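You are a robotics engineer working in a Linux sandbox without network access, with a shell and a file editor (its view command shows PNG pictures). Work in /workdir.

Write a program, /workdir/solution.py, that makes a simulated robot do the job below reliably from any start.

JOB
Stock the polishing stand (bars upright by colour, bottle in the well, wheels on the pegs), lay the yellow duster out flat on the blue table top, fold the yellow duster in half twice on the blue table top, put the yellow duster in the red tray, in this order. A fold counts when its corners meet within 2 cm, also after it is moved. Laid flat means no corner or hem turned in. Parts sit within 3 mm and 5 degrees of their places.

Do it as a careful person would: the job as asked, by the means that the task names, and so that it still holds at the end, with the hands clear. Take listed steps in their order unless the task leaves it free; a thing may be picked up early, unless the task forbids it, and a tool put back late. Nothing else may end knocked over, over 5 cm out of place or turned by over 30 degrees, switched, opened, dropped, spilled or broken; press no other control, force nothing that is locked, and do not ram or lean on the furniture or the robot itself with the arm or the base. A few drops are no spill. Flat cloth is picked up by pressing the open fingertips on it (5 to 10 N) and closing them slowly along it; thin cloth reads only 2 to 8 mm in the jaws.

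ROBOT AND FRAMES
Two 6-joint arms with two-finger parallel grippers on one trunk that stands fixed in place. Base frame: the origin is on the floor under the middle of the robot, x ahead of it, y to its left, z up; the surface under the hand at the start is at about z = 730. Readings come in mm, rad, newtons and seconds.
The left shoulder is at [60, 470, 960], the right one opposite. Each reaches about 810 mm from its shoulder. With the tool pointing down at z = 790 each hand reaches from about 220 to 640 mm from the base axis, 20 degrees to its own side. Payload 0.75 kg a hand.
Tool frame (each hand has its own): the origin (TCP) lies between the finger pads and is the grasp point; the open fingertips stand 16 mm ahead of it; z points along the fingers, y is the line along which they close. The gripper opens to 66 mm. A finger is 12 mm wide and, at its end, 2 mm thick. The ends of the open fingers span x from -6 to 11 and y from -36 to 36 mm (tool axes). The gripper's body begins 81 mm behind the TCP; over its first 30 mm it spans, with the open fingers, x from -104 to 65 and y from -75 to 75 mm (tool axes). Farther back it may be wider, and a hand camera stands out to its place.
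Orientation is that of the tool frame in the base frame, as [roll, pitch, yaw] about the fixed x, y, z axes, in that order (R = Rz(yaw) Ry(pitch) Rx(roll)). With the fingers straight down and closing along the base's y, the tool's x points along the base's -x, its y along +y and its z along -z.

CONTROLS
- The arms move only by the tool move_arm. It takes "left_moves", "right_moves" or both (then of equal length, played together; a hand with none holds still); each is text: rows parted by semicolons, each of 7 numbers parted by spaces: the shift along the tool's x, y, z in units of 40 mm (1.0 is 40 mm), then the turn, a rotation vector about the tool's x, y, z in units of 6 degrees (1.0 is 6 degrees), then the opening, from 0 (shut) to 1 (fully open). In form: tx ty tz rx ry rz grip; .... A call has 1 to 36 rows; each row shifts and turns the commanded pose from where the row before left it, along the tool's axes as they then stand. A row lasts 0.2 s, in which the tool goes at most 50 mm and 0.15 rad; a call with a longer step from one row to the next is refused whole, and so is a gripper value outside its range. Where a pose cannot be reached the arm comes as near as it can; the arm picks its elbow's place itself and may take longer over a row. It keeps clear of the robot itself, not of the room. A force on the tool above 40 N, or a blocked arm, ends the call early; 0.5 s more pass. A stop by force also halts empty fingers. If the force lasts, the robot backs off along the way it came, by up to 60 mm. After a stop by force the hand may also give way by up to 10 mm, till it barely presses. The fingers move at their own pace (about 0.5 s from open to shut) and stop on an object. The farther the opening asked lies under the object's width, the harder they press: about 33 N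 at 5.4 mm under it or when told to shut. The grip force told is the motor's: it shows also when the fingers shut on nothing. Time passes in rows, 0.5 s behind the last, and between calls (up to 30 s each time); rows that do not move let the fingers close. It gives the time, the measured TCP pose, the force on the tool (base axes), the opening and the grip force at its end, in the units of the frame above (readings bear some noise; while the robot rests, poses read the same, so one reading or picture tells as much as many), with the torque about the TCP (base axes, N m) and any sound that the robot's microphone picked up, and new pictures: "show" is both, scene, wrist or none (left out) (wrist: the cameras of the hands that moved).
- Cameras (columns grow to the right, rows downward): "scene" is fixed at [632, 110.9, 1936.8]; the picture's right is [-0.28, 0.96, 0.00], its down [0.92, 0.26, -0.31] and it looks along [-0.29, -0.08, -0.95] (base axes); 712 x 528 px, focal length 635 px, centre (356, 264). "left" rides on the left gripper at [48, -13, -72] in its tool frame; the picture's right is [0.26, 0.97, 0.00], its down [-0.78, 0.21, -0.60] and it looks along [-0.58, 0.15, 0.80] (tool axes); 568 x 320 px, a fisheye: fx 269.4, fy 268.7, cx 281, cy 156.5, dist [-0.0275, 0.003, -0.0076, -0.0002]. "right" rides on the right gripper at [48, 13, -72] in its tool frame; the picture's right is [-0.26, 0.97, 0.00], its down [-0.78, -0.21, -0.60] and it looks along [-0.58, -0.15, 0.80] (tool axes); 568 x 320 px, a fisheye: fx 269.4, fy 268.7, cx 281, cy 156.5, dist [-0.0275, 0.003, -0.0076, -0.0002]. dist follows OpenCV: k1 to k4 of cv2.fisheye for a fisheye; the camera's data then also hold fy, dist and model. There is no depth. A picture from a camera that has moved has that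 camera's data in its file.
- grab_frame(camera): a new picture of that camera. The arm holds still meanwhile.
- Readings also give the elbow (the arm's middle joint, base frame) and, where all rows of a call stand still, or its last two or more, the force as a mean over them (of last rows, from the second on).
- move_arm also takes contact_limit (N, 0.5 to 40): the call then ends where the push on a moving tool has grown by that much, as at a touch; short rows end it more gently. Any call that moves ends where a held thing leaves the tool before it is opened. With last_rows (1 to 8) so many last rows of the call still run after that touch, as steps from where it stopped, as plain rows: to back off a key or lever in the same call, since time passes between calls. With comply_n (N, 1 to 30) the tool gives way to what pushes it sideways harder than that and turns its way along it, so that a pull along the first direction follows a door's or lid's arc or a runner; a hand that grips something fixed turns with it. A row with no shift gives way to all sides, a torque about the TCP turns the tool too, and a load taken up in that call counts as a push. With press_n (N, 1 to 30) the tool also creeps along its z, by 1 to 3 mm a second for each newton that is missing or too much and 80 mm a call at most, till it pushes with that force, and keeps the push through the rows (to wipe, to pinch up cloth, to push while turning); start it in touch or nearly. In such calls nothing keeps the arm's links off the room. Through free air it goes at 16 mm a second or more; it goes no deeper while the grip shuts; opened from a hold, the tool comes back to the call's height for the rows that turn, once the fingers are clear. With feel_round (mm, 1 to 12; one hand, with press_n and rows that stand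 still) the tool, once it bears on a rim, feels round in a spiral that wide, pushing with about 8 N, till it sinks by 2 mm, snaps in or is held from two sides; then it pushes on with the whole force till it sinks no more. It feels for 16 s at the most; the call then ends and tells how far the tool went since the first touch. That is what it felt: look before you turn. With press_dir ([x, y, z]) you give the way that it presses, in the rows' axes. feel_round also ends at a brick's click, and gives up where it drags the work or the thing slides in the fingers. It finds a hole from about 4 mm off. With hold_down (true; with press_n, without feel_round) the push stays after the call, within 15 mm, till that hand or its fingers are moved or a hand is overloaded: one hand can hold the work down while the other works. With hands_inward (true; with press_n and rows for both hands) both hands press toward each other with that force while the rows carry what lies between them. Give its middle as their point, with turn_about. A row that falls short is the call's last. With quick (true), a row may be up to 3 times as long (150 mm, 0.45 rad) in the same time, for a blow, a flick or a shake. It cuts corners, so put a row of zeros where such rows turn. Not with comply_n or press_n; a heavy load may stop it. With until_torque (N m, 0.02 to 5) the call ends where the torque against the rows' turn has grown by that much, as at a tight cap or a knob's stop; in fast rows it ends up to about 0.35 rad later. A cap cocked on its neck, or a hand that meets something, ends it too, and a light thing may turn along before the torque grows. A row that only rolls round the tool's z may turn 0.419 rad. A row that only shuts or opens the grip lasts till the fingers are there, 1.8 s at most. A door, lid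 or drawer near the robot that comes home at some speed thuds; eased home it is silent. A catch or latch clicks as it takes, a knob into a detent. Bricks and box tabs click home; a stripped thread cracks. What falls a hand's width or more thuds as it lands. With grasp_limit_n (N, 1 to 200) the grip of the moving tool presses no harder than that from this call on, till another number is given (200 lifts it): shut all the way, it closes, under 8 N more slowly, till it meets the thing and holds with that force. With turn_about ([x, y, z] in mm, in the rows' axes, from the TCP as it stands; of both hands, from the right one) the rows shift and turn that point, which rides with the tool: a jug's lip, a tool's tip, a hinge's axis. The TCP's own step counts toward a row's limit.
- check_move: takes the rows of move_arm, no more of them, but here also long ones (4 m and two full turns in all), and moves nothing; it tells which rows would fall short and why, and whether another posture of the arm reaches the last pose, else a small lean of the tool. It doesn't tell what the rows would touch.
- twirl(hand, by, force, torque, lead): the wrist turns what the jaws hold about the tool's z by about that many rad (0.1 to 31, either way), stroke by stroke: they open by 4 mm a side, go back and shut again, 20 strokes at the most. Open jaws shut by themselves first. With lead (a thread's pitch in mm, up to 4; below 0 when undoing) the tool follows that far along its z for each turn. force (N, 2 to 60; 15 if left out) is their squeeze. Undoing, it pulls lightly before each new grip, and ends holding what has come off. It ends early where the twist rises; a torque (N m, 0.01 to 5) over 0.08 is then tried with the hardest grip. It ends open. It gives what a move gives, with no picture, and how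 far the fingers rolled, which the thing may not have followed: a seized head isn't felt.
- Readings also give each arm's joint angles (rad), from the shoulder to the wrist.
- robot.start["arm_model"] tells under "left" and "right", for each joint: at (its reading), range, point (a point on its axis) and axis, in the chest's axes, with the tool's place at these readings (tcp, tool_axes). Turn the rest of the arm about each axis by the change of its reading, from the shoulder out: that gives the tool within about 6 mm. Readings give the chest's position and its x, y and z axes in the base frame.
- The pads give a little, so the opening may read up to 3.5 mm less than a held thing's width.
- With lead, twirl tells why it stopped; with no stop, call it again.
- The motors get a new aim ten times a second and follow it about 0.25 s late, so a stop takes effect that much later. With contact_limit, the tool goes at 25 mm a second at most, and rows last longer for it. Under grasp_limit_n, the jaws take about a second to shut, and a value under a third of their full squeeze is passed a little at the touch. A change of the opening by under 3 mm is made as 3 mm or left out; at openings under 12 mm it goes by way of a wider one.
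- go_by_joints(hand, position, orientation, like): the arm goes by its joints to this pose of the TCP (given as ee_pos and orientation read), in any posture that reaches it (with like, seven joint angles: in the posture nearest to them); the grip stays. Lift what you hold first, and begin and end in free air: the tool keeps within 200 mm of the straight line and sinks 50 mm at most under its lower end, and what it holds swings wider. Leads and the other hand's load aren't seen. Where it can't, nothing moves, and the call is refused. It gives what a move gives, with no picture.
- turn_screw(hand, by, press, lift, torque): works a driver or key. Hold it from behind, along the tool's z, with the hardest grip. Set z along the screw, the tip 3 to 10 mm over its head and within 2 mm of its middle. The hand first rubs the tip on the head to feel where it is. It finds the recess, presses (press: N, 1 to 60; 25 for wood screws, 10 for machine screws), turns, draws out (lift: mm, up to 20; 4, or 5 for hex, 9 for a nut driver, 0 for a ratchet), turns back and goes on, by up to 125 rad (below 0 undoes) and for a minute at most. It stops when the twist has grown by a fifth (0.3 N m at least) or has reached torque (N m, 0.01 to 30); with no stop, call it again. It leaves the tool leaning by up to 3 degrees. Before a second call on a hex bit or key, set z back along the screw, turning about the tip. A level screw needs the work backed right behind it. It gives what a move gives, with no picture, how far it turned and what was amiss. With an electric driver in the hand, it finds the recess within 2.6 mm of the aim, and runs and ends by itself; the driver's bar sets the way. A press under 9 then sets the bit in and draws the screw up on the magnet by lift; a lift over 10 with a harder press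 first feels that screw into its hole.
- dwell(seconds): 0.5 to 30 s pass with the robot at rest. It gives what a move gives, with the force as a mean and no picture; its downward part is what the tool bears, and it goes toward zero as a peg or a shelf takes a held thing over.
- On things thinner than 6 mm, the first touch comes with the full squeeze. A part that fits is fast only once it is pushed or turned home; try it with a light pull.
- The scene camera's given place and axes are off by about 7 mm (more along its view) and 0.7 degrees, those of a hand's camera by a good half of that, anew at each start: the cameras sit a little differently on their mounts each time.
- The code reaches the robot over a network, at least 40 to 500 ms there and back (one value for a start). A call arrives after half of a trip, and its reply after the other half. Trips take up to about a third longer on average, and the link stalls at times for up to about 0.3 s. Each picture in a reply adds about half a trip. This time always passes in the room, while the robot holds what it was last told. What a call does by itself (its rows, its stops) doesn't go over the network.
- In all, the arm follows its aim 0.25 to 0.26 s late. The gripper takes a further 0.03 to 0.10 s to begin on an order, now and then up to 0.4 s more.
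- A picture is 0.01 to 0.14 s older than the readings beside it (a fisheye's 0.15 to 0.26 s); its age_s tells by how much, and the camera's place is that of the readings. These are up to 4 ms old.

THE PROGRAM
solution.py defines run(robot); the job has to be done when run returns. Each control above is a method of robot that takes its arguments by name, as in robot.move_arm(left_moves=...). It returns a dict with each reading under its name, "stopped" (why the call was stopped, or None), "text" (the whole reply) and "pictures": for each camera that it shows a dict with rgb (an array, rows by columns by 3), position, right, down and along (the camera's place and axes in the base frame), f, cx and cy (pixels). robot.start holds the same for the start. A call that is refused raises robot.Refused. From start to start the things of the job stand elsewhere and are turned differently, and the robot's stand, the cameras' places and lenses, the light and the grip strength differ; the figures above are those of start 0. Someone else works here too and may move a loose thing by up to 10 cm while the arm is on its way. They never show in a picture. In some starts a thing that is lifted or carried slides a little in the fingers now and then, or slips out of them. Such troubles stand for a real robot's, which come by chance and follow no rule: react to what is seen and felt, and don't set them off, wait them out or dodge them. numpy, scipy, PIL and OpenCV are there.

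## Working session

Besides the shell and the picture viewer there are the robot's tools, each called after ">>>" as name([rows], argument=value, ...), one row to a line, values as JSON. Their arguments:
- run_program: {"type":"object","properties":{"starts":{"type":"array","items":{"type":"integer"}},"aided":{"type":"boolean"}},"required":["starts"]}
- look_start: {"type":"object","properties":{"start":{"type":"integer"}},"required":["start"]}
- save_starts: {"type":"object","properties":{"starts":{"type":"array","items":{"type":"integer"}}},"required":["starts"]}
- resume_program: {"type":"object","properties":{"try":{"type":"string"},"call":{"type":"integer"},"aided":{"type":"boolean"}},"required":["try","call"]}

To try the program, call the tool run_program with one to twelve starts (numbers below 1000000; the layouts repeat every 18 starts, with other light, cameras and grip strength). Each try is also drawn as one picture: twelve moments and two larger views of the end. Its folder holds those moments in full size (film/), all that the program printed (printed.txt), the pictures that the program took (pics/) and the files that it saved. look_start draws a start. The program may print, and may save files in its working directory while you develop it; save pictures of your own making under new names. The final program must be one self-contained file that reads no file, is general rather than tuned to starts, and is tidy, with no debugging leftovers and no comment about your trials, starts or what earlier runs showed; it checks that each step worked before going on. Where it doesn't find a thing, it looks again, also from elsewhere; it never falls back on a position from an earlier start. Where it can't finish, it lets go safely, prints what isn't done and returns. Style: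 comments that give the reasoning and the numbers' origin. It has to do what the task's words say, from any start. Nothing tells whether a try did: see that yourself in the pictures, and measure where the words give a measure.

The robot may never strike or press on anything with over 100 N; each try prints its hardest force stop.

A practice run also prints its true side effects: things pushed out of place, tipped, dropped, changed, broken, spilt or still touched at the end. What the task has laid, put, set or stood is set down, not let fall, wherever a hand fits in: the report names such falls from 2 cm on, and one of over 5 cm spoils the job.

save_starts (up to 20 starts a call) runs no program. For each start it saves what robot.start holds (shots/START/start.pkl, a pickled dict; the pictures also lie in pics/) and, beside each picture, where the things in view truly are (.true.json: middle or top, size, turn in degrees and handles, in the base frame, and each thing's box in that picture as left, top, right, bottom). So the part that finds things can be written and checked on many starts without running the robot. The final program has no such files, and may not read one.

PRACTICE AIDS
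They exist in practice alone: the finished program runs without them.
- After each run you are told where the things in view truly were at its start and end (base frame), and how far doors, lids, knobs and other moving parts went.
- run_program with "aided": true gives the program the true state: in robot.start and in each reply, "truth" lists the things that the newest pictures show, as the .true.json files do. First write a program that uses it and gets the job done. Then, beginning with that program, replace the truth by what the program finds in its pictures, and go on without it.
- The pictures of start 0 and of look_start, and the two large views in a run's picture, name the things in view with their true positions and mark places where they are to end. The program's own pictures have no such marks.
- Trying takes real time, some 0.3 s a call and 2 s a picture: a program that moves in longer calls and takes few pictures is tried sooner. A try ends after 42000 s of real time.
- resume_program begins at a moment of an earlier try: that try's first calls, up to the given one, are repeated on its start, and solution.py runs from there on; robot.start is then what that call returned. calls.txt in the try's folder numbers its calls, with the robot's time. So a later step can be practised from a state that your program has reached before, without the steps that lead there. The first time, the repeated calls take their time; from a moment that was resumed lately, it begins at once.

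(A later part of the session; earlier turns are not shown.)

```bash
cd /workdir/dev && cat > t95.py <<'E'
from dry import *
lib.peek=lambda *a:None
for T in ((493,230),(493,80),(442,30),(442,130),(393,30),(393,80)):
    print('T',T); d=np.array([T[0]-493,T[1]-230,0.])
    def world():
        w=restore('/workdir/runs/162_start89/ck360.pkl'); w.given['table']=w.given['table']+d; w.given['stand']=w.given['stand']+d; w.tray=w.tray.moved(d)
        for p in w.seated: p.__init__(p.colour,p.pose.moved(d))
        def send(rows,o):
            for a in rows: a.width=a.opening=2.5
        w.send=send; play=w.play; w.worst=[]
        def p2(paths,openings=None,**o):
            cols=w.obstacles()
            for a,path in paths.items():
                ws=np.resize(np.atleast_1d((openings or {}).get(a,a.opening)),len(path))
                w.worst.append('%s%d/%.2f'%(a.name[0],min(cols.clearance(p(hand_points(x))) for p,x in zip(path,ws)),min(a.room(p) for p in path)))
            return play(paths,openings,**o)
        w.play=p2
        return w
    def view(n,s,h):
        v=load('/workdir/runs/162_start89/v%d.pkl'%n); v.pose=v.pose.moved(s); return cloth_in(v,h)
    w=world(); b0=restore('/workdir/runs/162_start89/ck360.pkl').bed
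    w.fold_first(view(360,np.r_[w.bed-b0,0],2)); print('  F1',' '.join(w.worst))
    s=np.array([max(317,T[0]-143)-350,d[1],0])
    w=world(); w.fold_second(view(380,s,5)); print('  F2',' '.join(w.worst))
    w=world(); w.into_tray(view(397,s,7.5)); print('  TR',' '.join(w.worst))
E
python3 t95.py
```

```text
T (493, 230)
   pinched both 2.50 2.50
  F1 l70/0.52 l57/0.46 l55/0.43 r59/0.34 r30/0.13 r22/0.07 l54/0.42 r16/0.06 l60/0.50 r37/0.12 l61/0.51 r44/0.06 l19/0.40 r57/0.07 l19/0.34 r33/0.09 l17/0.23 r34/0.08
   overhang 31.08 skew -2.23
   grip 2.50 depth 22.21 last 38
   laid 2.50 [0. 0. 0.]
  F2 l66/0.63 l7/0.56 l4/0.57 l7/0.11 l40/0.14 l27/0.06
   scoop 0.55 0.51 13.97 22.09
   held 2.50
  TR l70/0.51 l16/0.56 l13/0.55 l15/0.54 l24/0.52 l7/0.41 l2/0.42
T (493, 80)
   pinched both 2.50 2.50
  F1 l65/0.50 l56/0.54 l54/0.52 r79/0.33 r65/0.24 r61/0.22 l54/0.50 r59/0.21 l59/0.57 r75/0.26 l60/0.58 r78/0.25 l19/0.49 r91/0.17 l19/0.45 r66/0.22 l17/0.39 r40/0.25
   overhang 31.08 skew -2.23
   grip 2.50 depth 22.21 last 0
   laid 2.50 [ 0. -0.  0.]
  F2 l66/0.48 l7/0.58 l4/0.59 l7/0.16 l107/0.19 l87/0.10
   scoop 0.47 0.42 13.97 22.09
   held 2.50
  TR l70/0.43 l16/0.48 l13/0.47 l15/0.44 l24/0.43 l7/0.44 l2/0.52
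T (442, 30)
   pinched both 2.50 2.50
  F1 l64/0.49 l55/0.47 l54/0.45 r61/0.45 r37/0.37 r29/0.36 l54/0.44 r24/0.34 l58/0.50 r50/0.40 l59/0.51 r54/0.26 l20/0.50 r61/0.25 l20/0.47 r36/0.38 l12/0.41 r7/0.41
   overhang 31.02 skew -2.23
   grip 2.50 depth 22.15 last -6
   laid 2.50 [0. 0. 0.]
  F2 l66/0.37 l7/0.48 l4/0.49 l7/0.15 l116/0.18 l95/0.08
   scoop 0.46 0.42 14.01 22.14
   held 2.50
  TR l68/0.37 l16/0.46 l14/0.46 l15/0.43 l24/0.43 l7/0.44 l2/0.63
T (442, 130)
   pinched both 2.50 2.50
  F1 l66/0.49 l56/0.54 l55/0.52 r59/0.17 r37/0.09 r29/0.07 l54/0.50 r24/0.06 l59/0.57 r50/0.11 l60/0.59 r54/0.12 l20/0.39 r53/0.15 l20/0.35 r28/0.19 l12/0.26 r6/0.22
   overhang 31.02 skew -2.23
   grip 2.50 depth 22.15 last 20
   laid 2.50 [-0.  0.  0.]
  F2 l66/0.45 l7/0.47 l4/0.48 l7/0.14 l69/0.16 l48/0.07
   scoop 0.52 0.50 14.01 22.14
   held 2.50
  TR l70/0.40 l16/0.53 l14/0.52 l15/0.50 l24/0.50 l7/0.51 l2/0.60
T (393, 30)
   pinched both 2.50 2.50
  F1 l64/0.49 l56/0.47 l54/0.45 r37/0.31 r33/0.25 r24/0.25 l54/0.44 r19/0.23 l59/0.50 r42/0.29 l54/0.51 r42/0.26 l20/0.50 r61/0.25 l20/0.46 r36/0.38 l12/0.41 r7/0.41
   overhang 30.86 skew -2.23
   grip 2.50 depth 21.99 last -6
   laid 2.50 [ 0. -0.  0.]
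  F2 l66/0.37 l7/0.48 l4/0.49 l7/0.15 l110/0.18 l93/0.08
   scoop 0.46 0.42 16.40 22.30
   held 2.50
  TR l68/0.37 l19/0.46 l16/0.46 l17/0.43 l25/0.43 l7/0.44 l2/0.54
T (393, 80)
   pinched both 2.50 2.50
  F1 l65/0.49 l56/0.55 l54/0.53 r36/0.11 r33/0.09 r23/0.09 l54/0.52 r19/0.08 l59/0.58 r41/0.13 l54/0.59 r42/0.20 l20/0.44 r61/0.19 l20/0.41 r36/0.23 l12/0.34 r7/0.27
   overhang 30.86 skew -2.23
   grip 2.50 depth 21.99 last 6
   laid 2.50 [ 0. -0.  0.]
  F2 l66/0.40 l7/0.46 l4/0.49 l7/0.17 l90/0.19 l69/0.10
   scoop 0.49 0.47 16.40 22.30
   held 2.50
  TR l70/0.38 l19/0.49 l16/0.49 l17/0.47 l25/0.47 l7/0.47 l2/0.56
```

```bash
cd /workdir && python3 - <<'E'
def sub(f,a,b):
    s=open(f).read(); assert s.count(a)>=1,(f,a); open(f,'w').write(s.replace(a,b,1))
f='src/80_fold.py'
sub(f,'x = max(PLATFORM_X + 135,','x = max(PLATFORM_X + 140,')
sub(f,'''        self.go(arm, arm.pose.moved(24 * out + (goal[2] - K["low"] + 15 - tips(arm)[2] + 10 * np.sin(last * DEG)) * UP), arm.pose.moved(28 * out + 50 * UP), speed=10)
''','''        self.go(arm, opened[-1].moved(24 * out + (TABLE_Z + 15 - low) * UP), opened[-1].moved(28 * out + 50 * UP), speed=10)
''')
sub(f,'''        opened, out = [gaping(arm.pose, width, np.r_[left, 0]) for width in (13, 20)], np.r_[-left, 0]
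''','''        out, low = np.r_[-left, 0], tips(arm)[2]
        opened = [gaping(arm.pose, width, -out) for width in (13, 20)]
''')
s=open('dev/debug.py').read()
i=s.index("    if ok and PEEK and tag == 'even_out':"); j=s.index("PEEK = False")
s=s[:i]+"""    if PEEK and tag in ('fold_second', 'into_tray') and size.max() < 190:
        survey(w, cloth, tag); w.park()
"""+s[j:]
open('dev/debug.py','w').write(s)
s=open('dev/main_g.py').read()
i=s.index('_stow = '); j=s.index('def run')
open('dev/main_g.py','w').write(s[:i]+"K['spy'] = True\n"+s[j:])
E
sed -n 98,125p dev/folds.py; ./b.sh main_g
```

```text
def ulay(w, dR=-2., over=4., low=20., speed=14, spy=False, p1=None, comb=24, cz=15, sweep=8.):
    arm = w.left; left = w.left_way; O = w.goal + w.L * left; h = angle_of(left) / DEG - 90; off = tips(arm)[:2] - O; off = off - off @ left * left; R = w.L + dR; ahead = -left_of(left)
    if p1 is None: p1 = max(p for p in range(-20, 46, 3) if arm.room(tips_at(at(w.goal - 25 * left, low), h * DEG, 0, p * DEG)) > 0.02)
    S = lambda a: (at(O + R * np.cos(a * DEG) * left + off * max(0, 1 - a / 70) + np.interp(a, (90, 150, 180), (0, sweep, sweep)) * ahead, R * np.sin(a * DEG) + 2.5 + 5 * a / 180), h, 0, np.interp(a, (0, 40, 90, 130, 180), (w.pitch, w.pitch, 0, -p1, -p1)))
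    path = gliding(arm, [S(a) for a in (25, 45, 70, 90)], speed); note('room', min(map(arm.room, path)), 'p1', p1); w.bear({arm: path})
    if spy: peek(w, 'apex')
    path = gliding(arm, [S(115), S(140), S(160), (at(w.goal - over * left, low), h, 0, -p1)], speed); note('room', min(map(arm.room, path)), w.obstacles().clearance(path[-1](hand_points(8))))
    w.bear({arm: path}); note('tips', tips(arm) - at(w.goal, 0)); w.settle({arm: path[-1]}, 1.5, 2); note('tips', tips(arm) - at(w.goal, 0))
    if spy: w.look(arm); peek(w, 'down')
    upper, widths = upper_finger(arm.pose) if p1 > 3 else np.r_[left, 0], np.array([13.0, 20.0])
    w.play({arm: [arm.pose.moved(upper * width / 2) for width in widths]}, {arm: widths})
    out = np.r_[-left, 0]
    w.go(arm, arm.pose.moved(comb * out - (low - cz) * UP), arm.pose.moved((comb + 4) * out + 50 * UP), speed=10)
```

>>> run_program(starts=[108,109,110,111,112,113,115,116,118,120,121,123], aided=true)

```text
start 108: the program ran to its end; ended at 1591 s after 578 calls; force stops 1, the hardest at 40 N; side effects: none; picture: runs/163_start108/film.png
truly, at the start (base frame, mm): compound bar middle [380.0, -221.0, 766.0], turned -118.0 degrees; compound bar middle [386.0, -277.0, 766.0], turned 44.0 degrees; compound bar middle [316.0, 28.0, 766.0], turned 109.0 degrees; felt wheel middle [332.0, -69.0, 739.0], turned 58.0 degrees; felt wheel middle [305.0, -216.0, 739.0], turned 76.0 degrees; felt wheel middle [303.0, -331.0, 739.0], turned 110.0 degrees; polish bottle middle [433.0, -380.0, 770.0], turned -48.0 degrees; yellow duster middle [505.0, 97.0, 750.0], its own corners [[527.0, 59.0, 731.0], [508.0, -37.0, 733.0], [458.0, 104.0, 799.0], [561.0, 197.0, 731.0]], 30% lying open; blue table top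 top [492.0, 80.0, 730.0], turned 90.0 degrees; red tray top [450.0, 375.0, 734.0], turned 90.0 degrees; red tray middle [450.0, 375.0, 742.0], turned -90.0 degrees
truly, at the end (base frame, mm): compound bar middle [563.0, -141.0, 774.0], turned 90.0 degrees; compound bar middle [562.0, -202.0, 774.0], turned 90.0 degrees; compound bar middle [563.0, -262.0, 774.0], turned 90.0 degrees; felt wheel middle [500.0, -314.0, 747.0], turned 14.0 degrees; felt wheel middle [501.0, -230.0, 747.0], turned 51.0 degrees; felt wheel middle [500.0, -146.0, 747.0], turned 81.0 degrees; polish bottle middle [561.0, -330.0, 778.0], turned 2.0 degrees; yellow duster middle [430.0, -93.0, 749.0], its own corners [[476.0, -235.0, 746.0], [397.0, -49.0, 740.0], [408.0, 83.0, 745.0], [417.0, -159.0, 731.0]], 26% lying open; blue table top top [492.0, 80.0, 730.0], turned 90.0 degrees; red tray top [385.0, 66.0, 734.0], turned 92.0 degrees; brown spares box left lid wing middle [332.0, -685.0, 731.0], turned to 0.0 degrees (shut 90.0, open 0.0); white tray middle [192.0, 682.0, 740.0], turned 0.0 degrees; brown spares box lid flap middle [428.0, -586.0, 731.0], turned to 0.0 degrees (shut 90.0, open 0.0); brown spares box lid middle [428.0, -688.0, 731.0], turned to 0.0 degrees (shut 90.0, open 0.0); brown spares box left back ear middle [322.0, -795.0, 731.0], turned to 0.0 degrees (shut 90.0, open 0.0); brown spares box back wall middle [428.0, -795.0, 731.0], turned to -0.0 degrees (shut 90.0, open 0.0)
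truly, parts that move: brown spares box left lid wing turns from 90 (shut) to 0 (open) degrees: 0 at the start, 0 to 0 on the way, 0 at the end; brown spares box lid flap turns from 90 (shut) to 0 (open) degrees: 0 at the start, 0 to 0 on the way, 0 at the end; brown spares box lid turns from 90 (shut) to 0 (open) degrees: 0 at the start, 0 to 0 on the way, 0 at the end; brown spares box left back ear turns from 90 (shut) to 0 (open) degrees: 0 at the start, 0 to 0 on the way, 0 at the end; brown spares box right lid wing turns from 90 (shut) to 0 (open) degrees: 0 at the start, 0 to 0 on the way, 0 at the end; brown spares box back wall turns from 90 (shut) to 0 (open) degrees: -0 at the start, -0 to -0 on the way, -0 at the end; brown spares box left side turns from 90 (shut) to 0 (open) degrees: 0 at the start, 0 to 0 on the way, 0 at the end; brown spares box right back ear turns from 90 (shut) to 0 (open) degrees: 0 at the start, 0 to 0 on the way, 0 at the end

start 109: the program ran to its end; ended at 1867 s after 653 calls; force stops 0; side effects: none; picture: runs/163_start109/film.png
truly, at the start (base frame, mm): compound bar middle [346.0, -251.0, 766.0], turned -25.0 degrees; compound bar middle [393.0, -380.0, 766.0], turned -12.0 degrees; compound bar middle [450.0, -95.0, 766.0], turned 85.0 degrees; felt wheel middle [331.0, -138.0, 739.0], turned 109.0 degrees; felt wheel middle [270.0, -233.0, 739.0], turned -90.0 degrees; felt wheel middle [272.0, -318.0, 739.0], turned 6.0 degrees; polish bottle middle [460.0, -449.0, 770.0], turned 62.0 degrees; yellow duster middle [494.0, 43.0, 746.0], its own corners [[521.0, 18.0, 731.0], [486.0, -81.0, 769.0], [434.0, 42.0, 763.0], [547.0, 149.0, 731.0]], 29% lying open; blue table top top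 [442.0, 30.0, 730.0], turned 90.0 degrees; red tray top [400.0, 325.0, 734.0], turned 90.0 degrees; red tray middle [400.0, 325.0, 742.0], turned -90.0 degrees
truly, at the end (base frame, mm): compound bar middle [511.0, -193.0, 774.0], turned -90.0 degrees; compound bar middle [513.0, -251.0, 774.0], turned 90.0 degrees; compound bar middle [512.0, -311.0, 774.0], turned 90.0 degrees; felt wheel middle [450.0, -364.0, 747.0], turned 75.0 degrees; felt wheel middle [450.0, -196.0, 747.0], turned -157.0 degrees; felt wheel middle [450.0, -280.0, 747.0], turned 3.0 degrees; polish bottle middle [510.0, -380.0, 778.0], turned 100.0 degrees; yellow duster middle [399.0, 340.0, 740.0], its own corners [[457.0, 259.0, 737.0], [455.0, 283.0, 745.0], [463.0, 265.0, 746.0], [471.0, 277.0, 747.0]], 27% lying open; blue table top top [442.0, 30.0, 730.0], turned 90.0 degrees; red tray top [398.0, 339.0, 734.0], turned 89.0 degrees; brown spares box left lid wing middle [282.0, -735.0, 731.0], turned to 0.0 degrees (shut 90.0, open 0.0); brown spares box lid flap middle [378.0, -636.0, 731.0], turned to 0.0 degrees (shut 90.0, open 0.0); white tray middle [142.0, 632.0, 740.0], turned 0.0 degrees; brown spares box lid middle [378.0, -738.0, 731.0], turned to 0.0 degrees (shut 90.0, open 0.0); brown spares box left back ear middle [272.0, -845.0, 731.0], turned to 0.0 degrees (shut 90.0, open 0.0); brown spares box right lid wing middle [475.0, -735.0, 731.0], turned to 0.0 degrees (shut 90.0, open 0.0)
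truly, parts that move: brown spares box left lid wing turns from 90 (shut) to 0 (open) degrees: 0 at the start, 0 to 0 on the way, 0 at the end; brown spares box lid flap turns from 90 (shut) to 0 (open) degrees: 0 at the start, 0 to 0 on the way, 0 at the end; brown spares box lid turns from 90 (shut) to 0 (open) degrees: 0 at the start, 0 to 0 on the way, 0 at the end; brown spares box left back ear turns from 90 (shut) to 0 (open) degrees: 0 at the start, 0 to 0 on the way, 0 at the end; brown spares box right lid wing turns from 90 (shut) to 0 (open) degrees: 0 at the start, 0 to 0 on the way, 0 at the end; brown spares box back wall turns from 90 (shut) to 0 (open) degrees: -0 at the start, -0 to -0 on the way, -0 at the end; brown spares box right back ear turns from 90 (shut) to 0 (open) degrees: 0 at the start, 0 to 0 on the way, 0 at the end; brown spares box left side turns from 90 (shut) to 0 (open) degrees: 0 at the start, 0 to 0 on the way, 0 at the end

start 110: the program ran to its end; ended at 1858 s after 692 calls; force stops 0; side effects: none; picture: runs/163_start110/film.png
truly, at the start (base frame, mm): compound bar middle [365.0, -97.0, 766.0], turned -58.0 degrees; compound bar middle [350.0, -277.0, 766.0], turned -146.0 degrees; compound bar middle [358.0, 100.0, 766.0], turned -93.0 degrees; felt wheel middle [356.0, 12.0, 739.0], turned 157.0 degrees; felt wheel middle [262.0, -129.0, 739.0], turned -120.0 degrees; felt wheel middle [262.0, -317.0, 739.0], turned -33.0 degrees; polish bottle middle [356.0, -344.0, 770.0], turned -60.0 degrees; yellow duster middle [482.0, 165.0, 745.0], its own corners [[507.0, 137.0, 731.0], [480.0, 28.0, 754.0], [412.0, 162.0, 759.0], [507.0, 285.0, 731.0]], 32% lying open; blue table top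 top [442.0, 130.0, 730.0], turned 90.0 degrees; red tray top [400.0, 425.0, 734.0], turned 90.0 degrees; red tray middle [400.0, 425.0, 742.0], turned -90.0 degrees
truly, at the end (base frame, mm): compound bar middle [512.0, -92.0, 774.0], turned -90.0 degrees; compound bar middle [512.0, -152.0, 774.0], turned -90.0 degrees; compound bar middle [512.0, -212.0, 774.0], turned -90.0 degrees; felt wheel middle [451.0, -264.0, 747.0], turned 127.0 degrees; felt wheel middle [450.0, -180.0, 747.0], turned -139.0 degrees; felt wheel middle [450.0, -96.0, 747.0], turned 117.0 degrees; polish bottle middle [510.0, -280.0, 778.0], turned -20.0 degrees; yellow duster middle [372.0, 200.0, 737.0], its own corners [[437.0, 55.0, 739.0], [424.0, 320.0, 769.0], [431.0, 285.0, 742.0], [432.0, 73.0, 748.0]], 45% lying open; blue table top top [442.0, 130.0, 730.0], turned 90.0 degrees; red tray top [400.0, 425.0, 734.0], turned 90.0 degrees; brown spares box left lid wing middle [282.0, -635.0, 731.0], turned to 0.0 degrees (shut 90.0, open 0.0); brown spares box lid middle [378.0, -638.0, 731.0], turned to 0.0 degrees (shut 90.0, open 0.0); brown spares box left back ear middle [272.0, -745.0, 731.0], turned to 0.0 degrees (shut 90.0, open 0.0); brown spares box lid flap middle [378.0, -536.0, 731.0], turned to 0.0 degrees (shut 90.0, open 0.0); brown spares box back wall middle [378.0, -745.0, 731.0], turned to -0.0 degrees (shut 90.0, open 0.0); white tray middle [142.0, 732.0, 740.0], turned 0.0 degrees
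truly, parts that move: brown spares box left lid wing turns from 90 (shut) to 0 (open) degrees: 0 at the start, 0 to 0 on the way, 0 at the end; brown spares box lid turns from 90 (shut) to 0 (open) degrees: 0 at the start, 0 to 0 on the way, 0 at the end; brown spares box left back ear turns from 90 (shut) to 0 (open) degrees: 0 at the start, 0 to 0 on the way, 0 at the end; brown spares box lid flap turns from 90 (shut) to 0 (open) degrees: 0 at the start, 0 to 0 on the way, 0 at the end; brown spares box back wall turns from 90 (shut) to 0 (open) degrees: -0 at the start, -0 to -0 on the way, -0 at the end; brown spares box right lid wing turns from 90 (shut) to 0 (open) degrees: 0 at the start, 0 to 0 on the way, 0 at the end

start 111: the program ran to its end; ended at 2077 s after 787 calls; force stops 1, the hardest at 54 N; side effects: none; picture: runs/163_start111/film.png
truly, at the start (base frame, mm): compound bar middle [408.0, 40.0, 766.0], turned 84.0 degrees; compound bar middle [397.0, -142.0, 766.0], turned -137.0 degrees; compound bar middle [400.0, 148.0, 766.0], turned -72.0 degrees; felt wheel middle [334.0, 76.0, 739.0], turned -101.0 degrees; felt wheel middle [392.0, -36.0, 739.0], turned 82.0 degrees; felt wheel middle [315.0, -138.0, 739.0], turned 66.0 degrees; polish bottle middle [335.0, -211.0, 770.0], turned -4.0 degrees; yellow duster middle [527.0, 267.0, 745.0], its own corners [[549.0, 228.0, 731.0], [515.0, 124.0, 733.0], [478.0, 260.0, 764.0], [602.0, 371.0, 731.0]], 30% lying open; blue table top top [493.0, 230.0, 730.0], turned 90.0 degrees; red tray top [450.0, 525.0, 734.0], turned 90.0 degrees; red tray middle [450.0, 525.0, 742.0], turned -90.0 degrees
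truly, at the end (base frame, mm): compound bar middle [563.0, 7.0, 774.0], turned 90.0 degrees; compound bar middle [562.0, -52.0, 774.0], turned 90.0 degrees; compound bar middle [563.0, -112.0, 774.0], turned -90.0 degrees; felt wheel middle [500.0, -164.0, 747.0], turned -140.0 degrees; felt wheel middle [500.0, 4.0, 747.0], turned 109.0 degrees; felt wheel middle [500.0, -80.0, 747.0], turned 26.0 degrees; polish bottle middle [561.0, -180.0, 778.0], turned 2.0 degrees; yellow duster middle [378.0, 218.0, 733.0], its own corners [[363.0, 373.0, 740.0], [352.0, 96.0, 744.0], [282.0, 62.0, 731.0], [272.0, 347.0, 742.0]], 63% lying open; blue table top top [493.0, 230.0, 730.0], turned 90.0 degrees; red tray top [450.0, 525.0, 734.0], turned 90.0 degrees; brown spares box left back ear middle [322.0, -645.0, 731.0], turned to 0.0 degrees (shut 90.0, open 0.0); brown spares box left lid wing middle [332.0, -535.0, 731.0], turned to 0.0 degrees (shut 90.0, open 0.0); brown spares box left side middle [321.0, -757.0, 731.0], turned to 0.0 degrees (shut 90.0, open 0.0); brown spares box back wall middle [428.0, -645.0, 731.0], turned to -0.0 degrees (shut 90.0, open 0.0); brown spares box lid middle [428.0, -538.0, 731.0], turned to 0.0 degrees (shut 90.0, open 0.0); red tray middle [450.0, 525.0, 742.0], turned -90.0 degrees
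truly, parts that move: brown spares box left back ear turns from 90 (shut) to 0 (open) degrees: 0 at the start, 0 to 0 on the way, 0 at the end; brown spares box left lid wing turns from 90 (shut) to 0 (open) degrees: 0 at the start, 0 to 0 on the way, 0 at the end; brown spares box left side turns from 90 (shut) to 0 (open) degrees: 0 at the start, 0 to 0 on the way, 0 at the end; brown spares box back wall turns from 90 (shut) to 0 (open) degrees: -0 at the start, -0 to -0 on the way, -0 at the end; brown spares box lid turns from 90 (shut) to 0 (open) degrees: 0 at the start, 0 to 0 on the way, 0 at the end; brown spares box lid flap turns from 90 (shut) to 0 (open) degrees: 0 at the start, 0 to 0 on the way, 0 at the end; brown spares box right lid wing turns from 90 (shut) to 0 (open) degrees: 0 at the start, 0 to 0 on the way, 0 at the end; brown spares box right back ear turns from 90 (shut) to 0 (open) degrees: 0 at the start, 0 to 0 on the way, 0 at the end

start 112: the program ran to its end; ended at 2015 s after 735 calls; force stops 0; side effects: none; picture: runs/163_start112/film.png
truly, at the start (base frame, mm): compound bar middle [313.0, -194.0, 766.0], turned -53.0 degrees; compound bar middle [411.0, -243.0, 766.0], turned 65.0 degrees; compound bar middle [345.0, 22.0, 766.0], turned -35.0 degrees; felt wheel middle [321.0, -43.0, 739.0], turned -92.0 degrees; felt wheel middle [394.0, -142.0, 739.0], turned 127.0 degrees; felt wheel middle [308.0, -267.0, 739.0], turned -152.0 degrees; polish bottle middle [435.0, -299.0, 770.0], turned -135.0 degrees; yellow duster middle [404.0, 155.0, 745.0], its own corners [[432.0, 129.0, 731.0], [417.0, 13.0, 736.0], [339.0, 176.0, 763.0], [452.0, 263.0, 731.0]], 30% lying open; blue table top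 top [493.0, 130.0, 730.0], turned 90.0 degrees; red tray top [450.0, 425.0, 734.0], turned 90.0 degrees; red tray middle [450.0, 425.0, 742.0], turned -90.0 degrees
truly, at the end (base frame, mm): compound bar middle [563.0, -91.0, 774.0], turned 90.0 degrees; compound bar middle [562.0, -152.0, 774.0], turned -90.0 degrees; compound bar middle [563.0, -212.0, 774.0], turned -90.0 degrees; felt wheel middle [500.0, -180.0, 747.0], turned -141.0 degrees; felt wheel middle [500.0, -264.0, 747.0], turned 93.0 degrees; felt wheel middle [500.0, -96.0, 747.0], turned 179.0 degrees; polish bottle middle [559.0, -280.0, 778.0], turned -100.0 degrees; yellow duster middle [449.0, 426.0, 739.0], its own corners [[520.0, 350.0, 736.0], [522.0, 359.0, 736.0], [522.0, 359.0, 735.0], [481.0, 371.0, 759.0]], 26% lying open; blue table top top [493.0, 130.0, 730.0], turned 90.0 degrees; red tray top [450.0, 430.0, 734.0], turned 89.0 degrees; brown spares box left lid wing middle [332.0, -635.0, 731.0], turned to 0.0 degrees (shut 90.0, open 0.0); brown spares box left back ear middle [322.0, -745.0, 731.0], turned to 0.0 degrees (shut 90.0, open 0.0); white tray middle [192.0, 732.0, 740.0], turned 0.0 degrees; brown spares box lid middle [428.0, -638.0, 731.0], turned to 0.0 degrees (shut 90.0, open 0.0); brown spares box lid flap middle [428.0, -537.0, 731.0], turned to 0.0 degrees (shut 90.0, open 0.0); brown spares box back wall middle [428.0, -745.0, 731.0], turned to -0.0 degrees (shut 90.0, open 0.0)
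truly, parts that move: brown spares box left lid wing turns from 90 (shut) to 0 (open) degrees: 0 at the start, 0 to 0 on the way, 0 at the end; brown spares box left back ear turns from 90 (shut) to 0 (open) degrees: 0 at the start, 0 to 0 on the way, 0 at the end; brown spares box lid turns from 90 (shut) to 0 (open) degrees: 0 at the start, 0 to 0 on the way, 0 at the end; brown spares box back wall turns from 90 (shut) to 0 (open) degrees: -0 at the start, -0 to -0 on the way, -0 at the end; brown spares box lid flap turns from 90 (shut) to 0 (open) degrees: 0 at the start, 0 to 0 on the way, 0 at the end; brown spares box right lid wing turns from 90 (shut) to 0 (open) degrees: 0 at the start, 0 to 0 on the way, 0 at the end; brown spares box left side turns from 90 (shut) to 0 (open) degrees: 0 at the start, 0 to 0 on the way, 0 at the end; brown spares box right back ear turns from 90 (shut) to 0 (open) degrees: 0 at the start, 0 to 0 on the way, 0 at the end

start 113: the program ran to its end; ended at 1964 s after 730 calls; force stops 0; side effects: none; picture: runs/163_start113/film.png
truly, at the start (base frame, mm): compound bar middle [318.0, -245.0, 766.0], turned -79.0 degrees; compound bar middle [332.0, -351.0, 766.0], turned 146.0 degrees; compound bar middle [345.0, -90.0, 766.0], turned 83.0 degrees; felt wheel middle [267.0, -38.0, 739.0], turned -105.0 degrees; felt wheel middle [268.0, -180.0, 739.0], turned -95.0 degrees; felt wheel middle [254.0, -360.0, 739.0], turned 106.0 degrees; polish bottle middle [379.0, -293.0, 770.0], turned -7.0 degrees; yellow duster middle [478.0, 50.0, 744.0], its own corners [[484.0, 11.0, 731.0], [457.0, -85.0, 732.0], [430.0, 81.0, 763.0], [550.0, 176.0, 731.0]], 30% lying open; blue table top top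 [442.0, 30.0, 730.0], turned 90.0 degrees; red tray top [400.0, 325.0, 734.0], turned 90.0 degrees; red tray middle [400.0, 325.0, 742.0], turned -90.0 degrees
truly, at the end (base frame, mm): compound bar middle [512.0, -192.0, 774.0], turned -91.0 degrees; compound bar middle [513.0, -252.0, 774.0], turned -91.0 degrees; compound bar middle [512.0, -312.0, 774.0], turned 90.0 degrees; felt wheel middle [450.0, -279.0, 747.0], turned -98.0 degrees; felt wheel middle [450.0, -364.0, 747.0], turned -80.0 degrees; felt wheel middle [450.0, -196.0, 747.0], turned 93.0 degrees; polish bottle middle [511.0, -380.0, 778.0], turned 26.0 degrees; yellow duster middle [481.0, 29.0, 739.0], its own corners [[417.0, 163.0, 735.0], [477.0, -114.0, 746.0], [454.0, -117.0, 738.0], [467.0, 168.0, 731.0]], 28% lying open; blue table top top [442.0, 30.0, 730.0], turned 90.0 degrees; red tray top [400.0, 325.0, 734.0], turned 90.0 degrees; brown spares box left lid wing middle [282.0, -735.0, 731.0], turned to 0.0 degrees (shut 90.0, open 0.0); brown spares box lid flap middle [378.0, -636.0, 731.0], turned to 0.0 degrees (shut 90.0, open 0.0); brown spares box lid middle [378.0, -738.0, 731.0], turned to 0.0 degrees (shut 90.0, open 0.0); white tray middle [142.0, 632.0, 740.0], turned 0.0 degrees; brown spares box left back ear middle [272.0, -845.0, 731.0], turned to 0.0 degrees (shut 90.0, open 0.0); folded blue shorts middle [180.0, 845.0, 754.0], turned 1.0 degrees
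truly, parts that move: brown spares box left lid wing turns from 90 (shut) to 0 (open) degrees: 0 at the start, 0 to 0 on the way, 0 at the end; brown spares box lid flap turns from 90 (shut) to 0 (open) degrees: 0 at the start, 0 to 0 on the way, 0 at the end; brown spares box lid turns from 90 (shut) to 0 (open) degrees: 0 at the start, 0 to 0 on the way, 0 at the end; brown spares box right lid wing turns from 90 (shut) to 0 (open) degrees: 0 at the start, 0 to 0 on the way, 0 at the end; brown spares box left side turns from 90 (shut) to 0 (open) degrees: 0 at the start, 0 to 0 on the way, 0 at the end; brown spares box back wall turns from 90 (shut) to 0 (open) degrees: -0 at the start, -0 to -0 on the way, -0 at the end; brown spares box right back ear turns from 90 (shut) to 0 (open) degrees: 0 at the start, 0 to 0 on the way, 0 at the end; brown spares box left back ear turns from 90 (shut) to 0 (open) degrees: 0 at the start, 0 to 0 on the way, 0 at the end

start 115: the program ran to its end; ended at 1999 s after 706 calls; force stops 0; side effects: none; picture: runs/163_start115/film.png
truly, at the start (base frame, mm): compound bar middle [200.0, -67.0, 766.0], turned -53.0 degrees; compound bar middle [324.0, -287.0, 766.0], turned -116.0 degrees; compound bar middle [327.0, -80.0, 766.0], turned -99.0 degrees; felt wheel middle [246.0, 30.0, 739.0], turned -53.0 degrees; felt wheel middle [318.0, -196.0, 739.0], turned 88.0 degrees; felt wheel middle [236.0, -333.0, 739.0], turned 119.0 degrees; polish bottle middle [335.0, -372.0, 770.0], turned 44.0 degrees; yellow duster middle [428.0, 96.0, 746.0], its own corners [[445.0, 62.0, 731.0], [417.0, -46.0, 733.0], [407.0, 166.0, 766.0], [493.0, 189.0, 731.0]], 31% lying open; blue table top top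 [393.0, 80.0, 730.0], turned 90.0 degrees; red tray top [350.0, 375.0, 734.0], turned 90.0 degrees; brown spares box lid flap middle [328.0, -587.0, 731.0], turned to 0.0 degrees (shut 90.0, open 0.0); brown spares box right lid wing middle [424.0, -685.0, 731.0], turned to 0.0 degrees (shut 90.0, open 0.0); brown spares box lid middle [328.0, -688.0, 731.0], turned to 0.0 degrees (shut 90.0, open 0.0); red tray middle [350.0, 375.0, 742.0], turned -90.0 degrees; brown spares box left lid wing middle [232.0, -685.0, 731.0], turned to 0.0 degrees (shut 90.0, open 0.0); brown spares box right back ear middle [434.0, -795.0, 731.0], turned to 0.0 degrees (shut 90.0, open 0.0)
truly, at the end (base frame, mm): compound bar middle [462.0, -142.0, 774.0], turned -89.0 degrees; compound bar middle [462.0, -202.0, 774.0], turned -90.0 degrees; compound bar middle [462.0, -262.0, 774.0], turned -89.0 degrees; felt wheel middle [400.0, -230.0, 747.0], turned 135.0 degrees; felt wheel middle [399.0, -314.0, 747.0], turned 66.0 degrees; felt wheel middle [400.0, -146.0, 747.0], turned -102.0 degrees; polish bottle middle [460.0, -330.0, 778.0], turned 64.0 degrees; yellow duster middle [344.0, 393.0, 741.0], its own corners [[414.0, 314.0, 735.0], [407.0, 335.0, 746.0], [413.0, 335.0, 751.0], [396.0, 311.0, 735.0]], 26% lying open; blue table top top [393.0, 80.0, 730.0], turned 90.0 degrees; red tray top [349.0, 379.0, 734.0], turned 90.0 degrees; brown spares box left lid wing middle [232.0, -685.0, 731.0], turned to 0.0 degrees (shut 90.0, open 0.0); brown spares box lid flap middle [328.0, -587.0, 731.0], turned to 0.0 degrees (shut 90.0, open 0.0); brown spares box lid middle [328.0, -688.0, 731.0], turned to 0.0 degrees (shut 90.0, open 0.0); brown spares box right lid wing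 middle [424.0, -685.0, 731.0], turned to 0.0 degrees (shut 90.0, open 0.0); brown spares box left back ear middle [222.0, -795.0, 731.0], turned to 0.0 degrees (shut 90.0, open 0.0); brown spares box back wall middle [328.0, -795.0, 731.0], turned to -0.0 degrees (shut 90.0, open 0.0)
truly, parts that move: brown spares box lid flap turns from 90 (shut) to 0 (open) degrees: 0 at the start, 0 to 0 on the way, 0 at the end; brown spares box right lid wing turns from 90 (shut) to 0 (open) degrees: 0 at the start, 0 to 0 on the way, 0 at the end; brown spares box lid turns from 90 (shut) to 0 (open) degrees: 0 at the start, 0 to 0 on the way, 0 at the end; brown spares box left lid wing turns from 90 (shut) to 0 (open) degrees: 0 at the start, 0 to 0 on the way, 0 at the end; brown spares box right back ear turns from 90 (shut) to 0 (open) degrees: 0 at the start, 0 to 0 on the way, 0 at the end; brown spares box left back ear turns from 90 (shut) to 0 (open) degrees: 0 at the start, 0 to 0 on the way, 0 at the end; brown spares box back wall turns from 90 (shut) to 0 (open) degrees: -0 at the start, -0 to -0 on the way, -0 at the end

start 116: the program ran to its end; ended at 1974 s after 691 calls; force stops 0; side effects: none; picture: runs/163_start116/film.png
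truly, at the start (base frame, mm): compound bar middle [299.0, -40.0, 766.0], turned -81.0 degrees; compound bar middle [442.0, -165.0, 766.0], turned 36.0 degrees; compound bar middle [427.0, -28.0, 766.0], turned -56.0 degrees; felt wheel middle [317.0, 35.0, 739.0], turned 20.0 degrees; felt wheel middle [316.0, -105.0, 739.0], turned 102.0 degrees; felt wheel middle [308.0, -230.0, 739.0], turned 75.0 degrees; polish bottle middle [445.0, -232.0, 770.0], turned 38.0 degrees; yellow duster middle [460.0, 188.0, 746.0], its own corners [[466.0, 164.0, 731.0], [401.0, 97.0, 770.0], [427.0, 218.0, 760.0], [536.0, 281.0, 731.0]], 31% lying open; blue table top top [493.0, 180.0, 730.0], turned 90.0 degrees; red tray top [450.0, 475.0, 734.0], turned 90.0 degrees; red tray middle [450.0, 475.0, 742.0], turned -90.0 degrees
truly, at the end (base frame, mm): compound bar middle [563.0, -41.0, 774.0], turned 90.0 degrees; compound bar middle [563.0, -102.0, 774.0], turned -90.0 degrees; compound bar middle [563.0, -162.0, 774.0], turned -90.0 degrees; felt wheel middle [501.0, -214.0, 747.0], turned -44.0 degrees; felt wheel middle [500.0, -46.0, 747.0], turned 79.0 degrees; felt wheel middle [500.0, -130.0, 747.0], turned 45.0 degrees; polish bottle middle [561.0, -230.0, 778.0], turned 65.0 degrees; yellow duster middle [423.0, 106.0, 736.0], its own corners [[267.0, 32.0, 736.0], [349.0, 47.0, 737.0], [587.0, 80.0, 731.0], [531.0, 36.0, 731.0]], 51% lying open; blue table top top [493.0, 180.0, 730.0], turned 90.0 degrees; red tray top [450.0, 477.0, 734.0], turned 90.0 degrees; brown spares box left back ear middle [322.0, -695.0, 731.0], turned to 0.0 degrees (shut 90.0, open 0.0); brown spares box left lid wing middle [332.0, -585.0, 731.0], turned to 0.0 degrees (shut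 90.0, open 0.0); white tray middle [192.0, 782.0, 740.0], turned 0.0 degrees; brown spares box lid middle [428.0, -588.0, 731.0], turned to 0.0 degrees (shut 90.0, open 0.0); brown spares box back wall middle [428.0, -695.0, 731.0], turned to -0.0 degrees (shut 90.0, open 0.0); brown spares box left side middle [321.0, -807.0, 731.0], turned to 0.0 degrees (shut 90.0, open 0.0)
truly, parts that move: brown spares box left back ear turns from 90 (shut) to 0 (open) degrees: 0 at the start, 0 to 0 on the way, 0 at the end; brown spares box left lid wing turns from 90 (shut) to 0 (open) degrees: 0 at the start, 0 to 0 on the way, 0 at the end; brown spares box lid turns from 90 (shut) to 0 (open) degrees: 0 at the start, 0 to 0 on the way, 0 at the end; brown spares box back wall turns from 90 (shut) to 0 (open) degrees: -0 at the start, -0 to -0 on the way, -0 at the end; brown spares box left side turns from 90 (shut) to 0 (open) degrees: 0 at the start, 0 to 0 on the way, 0 at the end; brown spares box lid flap turns from 90 (shut) to 0 (open) degrees: 0 at the start, 0 to 0 on the way, 0 at the end; brown spares box right lid wing turns from 90 (shut) to 0 (open) degrees: 0 at the start, 0 to 0 on the way, 0 at the end

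start 118: the program ran to its end; ended at 1974 s after 640 calls; force stops 0; side effects: none; picture: runs/163_start118/film.png
truly, at the start (base frame, mm): compound bar middle [349.0, -169.0, 766.0], turned 67.0 degrees; compound bar middle [390.0, -274.0, 766.0], turned -53.0 degrees; compound bar middle [391.0, -39.0, 766.0], turned -106.0 degrees; felt wheel middle [259.0, -108.0, 739.0], turned 2.0 degrees; felt wheel middle [256.0, -188.0, 739.0], turned 94.0 degrees; felt wheel middle [317.0, -275.0, 739.0], turned 72.0 degrees; polish bottle middle [299.0, -360.0, 770.0], turned -42.0 degrees; yellow duster middle [465.0, 96.0, 748.0], its own corners [[476.0, 79.0, 731.0], [472.0, -24.0, 731.0], [410.0, 77.0, 790.0], [485.0, 240.0, 731.0]], 27% lying open; blue table top top [442.0, 80.0, 730.0], turned 90.0 degrees; red tray top [400.0, 375.0, 734.0], turned 90.0 degrees; red tray middle [400.0, 375.0, 742.0], turned -90.0 degrees
truly, at the end (base frame, mm): compound bar middle [512.0, -142.0, 774.0], turned 91.0 degrees; compound bar middle [511.0, -203.0, 774.0], turned 90.0 degrees; compound bar middle [513.0, -261.0, 774.0], turned -90.0 degrees; felt wheel middle [450.0, -146.0, 747.0], turned -10.0 degrees; felt wheel middle [450.0, -230.0, 747.0], turned 80.0 degrees; felt wheel middle [451.0, -314.0, 747.0], turned 90.0 degrees; polish bottle middle [510.0, -329.0, 778.0], turned -28.0 degrees; yellow duster middle [394.0, 394.0, 742.0], its own corners [[461.0, 310.0, 740.0], [432.0, 354.0, 764.0], [454.0, 321.0, 743.0], [465.0, 324.0, 745.0]], 25% lying open; blue table top top [442.0, 80.0, 730.0], turned 90.0 degrees; red tray top [400.0, 379.0, 734.0], turned 89.0 degrees; brown spares box left lid wing middle [282.0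, -685.0, 731.0], turned to 0.0 degrees (shut 90.0, open 0.0); brown spares box lid flap middle [378.0, -586.0, 731.0], turned to 0.0 degrees (shut 90.0, open 0.0); brown spares box lid middle [378.0, -688.0, 731.0], turned to 0.0 degrees (shut 90.0, open 0.0); white tray middle [142.0, 682.0, 740.0], turned 0.0 degrees; brown spares box left back ear middle [272.0, -795.0, 731.0], turned to 0.0 degrees (shut 90.0, open 0.0); brown spares box back wall middle [378.0, -795.0, 731.0], turned to -0.0 degrees (shut 90.0, open 0.0)
truly, parts that move: brown spares box left lid wing turns from 90 (shut) to 0 (open) degrees: 0 at the start, 0 to 0 on the way, 0 at the end; brown spares box lid flap turns from 90 (shut) to 0 (open) degrees: 0 at the start, 0 to 0 on the way, 0 at the end; brown spares box lid turns from 90 (shut) to 0 (open) degrees: 0 at the start, 0 to 0 on the way, 0 at the end; brown spares box left back ear turns from 90 (shut) to 0 (open) degrees: 0 at the start, 0 to 0 on the way, 0 at the end; brown spares box back wall turns from 90 (shut) to 0 (open) degrees: -0 at the start, -0 to -0 on the way, -0 at the end; brown spares box right lid wing turns from 90 (shut) to 0 (open) degrees: 0 at the start, 0 to 0 on the way, 0 at the end

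start 120: the program ran to its end; ended at 1851 s after 694 calls; force stops 2, the hardest at 40 N; side effects: none; picture: runs/163_start120/film.png
truly, at the start (base frame, mm): compound bar middle [317.0, -146.0, 766.0], turned -97.0 degrees; compound bar middle [318.0, -277.0, 766.0], turned -119.0 degrees; compound bar middle [337.0, -82.0, 766.0], turned 106.0 degrees; felt wheel middle [254.0, -140.0, 739.0], turned -4.0 degrees; felt wheel middle [236.0, -265.0, 739.0], turned 100.0 degrees; felt wheel middle [296.0, -342.0, 739.0], turned 86.0 degrees; polish bottle middle [274.0, -411.0, 770.0], turned 124.0 degrees; yellow duster middle [437.0, 41.0, 744.0], its own corners [[463.0, 10.0, 731.0], [443.0, -96.0, 733.0], [366.0, 31.0, 746.0], [494.0, 161.0, 731.0]], 28% lying open; blue table top top [393.0, 30.0, 730.0], turned 90.0 degrees; red tray top [350.0, 325.0, 734.0], turned 90.0 degrees; red tray middle [350.0, 325.0, 742.0], turned -90.0 degrees
truly, at the end (base frame, mm): compound bar middle [462.0, -192.0, 774.0], turned -89.0 degrees; compound bar middle [462.0, -252.0, 774.0], turned -89.0 degrees; compound bar middle [462.0, -312.0, 774.0], turned 90.0 degrees; felt wheel middle [400.0, -281.0, 747.0], turned -7.0 degrees; felt wheel middle [399.0, -196.0, 747.0], turned -111.0 degrees; felt wheel middle [401.0, -364.0, 747.0], turned 67.0 degrees; polish bottle middle [460.0, -380.0, 778.0], turned 171.0 degrees; yellow duster middle [343.0, 333.0, 741.0], its own corners [[413.0, 257.0, 748.0], [418.0, 268.0, 743.0], [410.0, 260.0, 735.0], [401.0, 286.0, 755.0]], 25% lying open; blue table top top [393.0, 30.0, 730.0], turned 90.0 degrees; red tray top [349.0, 328.0, 734.0], turned 90.0 degrees; brown spares box lid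 flap middle [328.0, -637.0, 731.0], turned to 0.0 degrees (shut 90.0, open 0.0); brown spares box left lid wing middle [232.0, -735.0, 731.0], turned to 0.0 degrees (shut 90.0, open 0.0); brown spares box lid middle [328.0, -738.0, 731.0], turned to 0.0 degrees (shut 90.0, open 0.0); brown spares box right lid wing middle [424.0, -735.0, 731.0], turned to 0.0 degrees (shut 90.0, open 0.0); brown spares box back wall middle [328.0, -845.0, 731.0], turned to -0.0 degrees (shut 90.0, open 0.0); brown spares box left back ear middle [222.0, -845.0, 731.0], turned to 0.0 degrees (shut 90.0, open 0.0)
truly, parts that move: brown spares box lid flap turns from 90 (shut) to 0 (open) degrees: 0 at the start, 0 to 0 on the way, 0 at the end; brown spares box left lid wing turns from 90 (shut) to 0 (open) degrees: 0 at the start, 0 to 0 on the way, 0 at the end; brown spares box lid turns from 90 (shut) to 0 (open) degrees: 0 at the start, 0 to 0 on the way, 0 at the end; brown spares box right lid wing turns from 90 (shut) to 0 (open) degrees: 0 at the start, 0 to 0 on the way, 0 at the end; brown spares box back wall turns from 90 (shut) to 0 (open) degrees: -0 at the start, -0 to -0 on the way, -0 at the end; brown spares box left back ear turns from 90 (shut) to 0 (open) degrees: 0 at the start, 0 to 0 on the way, 0 at the end; brown spares box right back ear turns from 90 (shut) to 0 (open) degrees: 0 at the start, 0 to 0 on the way, 0 at the end

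start 121: the program ran to its end; ended at 1792 s after 662 calls; force stops 0; side effects: none; picture: runs/163_start121/film.png
truly, at the start (base frame, mm): compound bar middle [331.0, -151.0, 766.0], turned -89.0 degrees; compound bar middle [346.0, -207.0, 766.0], turned 66.0 degrees; compound bar middle [370.0, -64.0, 766.0], turned -139.0 degrees; felt wheel middle [334.0, 11.0, 739.0], turned -6.0 degrees; felt wheel middle [254.0, -54.0, 739.0], turned 64.0 degrees; felt wheel middle [299.0, -312.0, 739.0], turned -128.0 degrees; polish bottle middle [408.0, -325.0, 770.0], turned 42.0 degrees; yellow duster middle [419.0, 159.0, 748.0], its own corners [[432.0, 134.0, 731.0], [394.0, 35.0, 732.0], [372.0, 189.0, 760.0], [495.0, 254.0, 731.0]], 32% lying open; blue table top top [442.0, 130.0, 730.0], turned 90.0 degrees; red tray top [400.0, 425.0, 734.0], turned 90.0 degrees; red tray middle [400.0, 425.0, 742.0], turned -90.0 degrees
truly, at the end (base frame, mm): compound bar middle [513.0, -91.0, 774.0], turned -89.0 degrees; compound bar middle [513.0, -152.0, 774.0], turned 90.0 degrees; compound bar middle [512.0, -211.0, 774.0], turned -90.0 degrees; felt wheel middle [450.0, -264.0, 747.0], turned -49.0 degrees; felt wheel middle [450.0, -96.0, 747.0], turned -138.0 degrees; felt wheel middle [450.0, -180.0, 747.0], turned -146.0 degrees; polish bottle middle [511.0, -279.0, 778.0], turned 74.0 degrees; yellow duster middle [456.0, 171.0, 736.0], its own corners [[396.0, 118.0, 731.0], [333.0, 24.0, 740.0], [346.0, 311.0, 747.0], [561.0, 247.0, 738.0]], 68% lying open; blue table top top [442.0, 130.0, 730.0], turned 90.0 degrees; red tray top [400.0, 427.0, 734.0], turned 90.0 degrees; brown spares box left lid wing middle [282.0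, -635.0, 731.0], turned to 0.0 degrees (shut 90.0, open 0.0); brown spares box lid middle [378.0, -638.0, 731.0], turned to 0.0 degrees (shut 90.0, open 0.0); brown spares box left back ear middle [272.0, -745.0, 731.0], turned to 0.0 degrees (shut 90.0, open 0.0); brown spares box lid flap middle [378.0, -536.0, 731.0], turned to 0.0 degrees (shut 90.0, open 0.0); brown spares box back wall middle [378.0, -745.0, 731.0], turned to -0.0 degrees (shut 90.0, open 0.0); white tray middle [142.0, 732.0, 740.0], turned 0.0 degrees
truly, parts that move: brown spares box left lid wing turns from 90 (shut) to 0 (open) degrees: 0 at the start, 0 to 0 on the way, 0 at the end; brown spares box lid turns from 90 (shut) to 0 (open) degrees: 0 at the start, 0 to 0 on the way, 0 at the end; brown spares box left back ear turns from 90 (shut) to 0 (open) degrees: 0 at the start, 0 to 0 on the way, 0 at the end; brown spares box lid flap turns from 90 (shut) to 0 (open) degrees: 0 at the start, 0 to 0 on the way, 0 at the end; brown spares box back wall turns from 90 (shut) to 0 (open) degrees: -0 at the start, -0 to -0 on the way, -0 at the end; brown spares box right lid wing turns from 90 (shut) to 0 (open) degrees: 0 at the start, 0 to 0 on the way, 0 at the end; brown spares box right back ear turns from 90 (shut) to 0 (open) degrees: 0 at the start, 0 to 0 on the way, 0 at the end

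start 123: the program ran to its end; ended at 1912 s after 713 calls; force stops 0; side effects: none; picture: runs/163_start123/film.png
truly, at the start (base frame, mm): compound bar middle [278.0, -211.0, 766.0], turned -1.0 degrees; compound bar middle [361.0, -339.0, 766.0], turned -139.0 degrees; compound bar middle [455.0, -104.0, 766.0], turned 71.0 degrees; felt wheel middle [339.0, -164.0, 739.0], turned -2.0 degrees; felt wheel middle [256.0, -295.0, 739.0], turned 87.0 degrees; felt wheel middle [259.0, -405.0, 739.0], turned 161.0 degrees; polish bottle middle [374.0, -437.0, 770.0], turned 135.0 degrees; yellow duster middle [432.0, 44.0, 746.0], its own corners [[447.0, 16.0, 731.0], [398.0, -89.0, 746.0], [387.0, 67.0, 766.0], [510.0, 132.0, 731.0]], 31% lying open; blue table top top [442.0, 30.0, 730.0], turned 90.0 degrees; red tray top [400.0, 325.0, 734.0], turned 90.0 degrees; red tray middle [400.0, 325.0, 742.0], turned -90.0 degrees
truly, at the end (base frame, mm): compound bar middle [512.0, -192.0, 774.0], turned -92.0 degrees; compound bar middle [512.0, -251.0, 774.0], turned -90.0 degrees; compound bar middle [512.0, -312.0, 774.0], turned 90.0 degrees; felt wheel middle [450.0, -196.0, 747.0], turned -38.0 degrees; felt wheel middle [451.0, -280.0, 747.0], turned 77.0 degrees; felt wheel middle [450.0, -364.0, 747.0], turned -179.0 degrees; polish bottle middle [511.0, -379.0, 778.0], turned -173.0 degrees; yellow duster middle [371.0, 26.0, 738.0], its own corners [[415.0, -32.0, 768.0], [437.0, -31.0, 731.0], [445.0, -39.0, 736.0], [425.0, -49.0, 744.0]], 24% lying open; blue table top top [442.0, 30.0, 730.0], turned 90.0 degrees; red tray top [399.0, 325.0, 734.0], turned 90.0 degrees; brown spares box left lid wing middle [282.0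, -735.0, 731.0], turned to 0.0 degrees (shut 90.0, open 0.0); brown spares box lid flap middle [378.0, -636.0, 731.0], turned to 0.0 degrees (shut 90.0, open 0.0); brown spares box lid middle [378.0, -738.0, 731.0], turned to 0.0 degrees (shut 90.0, open 0.0); white tray middle [142.0, 632.0, 740.0], turned 0.0 degrees; brown spares box left back ear middle [272.0, -845.0, 731.0], turned to 0.0 degrees (shut 90.0, open 0.0); folded blue shorts middle [180.0, 845.0, 754.0], turned 1.0 degrees
truly, parts that move: brown spares box left lid wing turns from 90 (shut) to 0 (open) degrees: 0 at the start, 0 to 0 on the way, 0 at the end; brown spares box lid flap turns from 90 (shut) to 0 (open) degrees: 0 at the start, 0 to 0 on the way, 0 at the end; brown spares box lid turns from 90 (shut) to 0 (open) degrees: 0 at the start, 0 to 0 on the way, 0 at the end; brown spares box left back ear turns from 90 (shut) to 0 (open) degrees: 0 at the start, 0 to 0 on the way, 0 at the end; brown spares box right lid wing turns from 90 (shut) to 0 (open) degrees: 0 at the start, 0 to 0 on the way, 0 at the end; brown spares box right back ear turns from 90 (shut) to 0 (open) degrees: 0 at the start, 0 to 0 on the way, 0 at the end; brown spares box back wall turns from 90 (shut) to 0 (open) degrees: -0 at the start, -0 to -0 on the way, -0 at the end
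```

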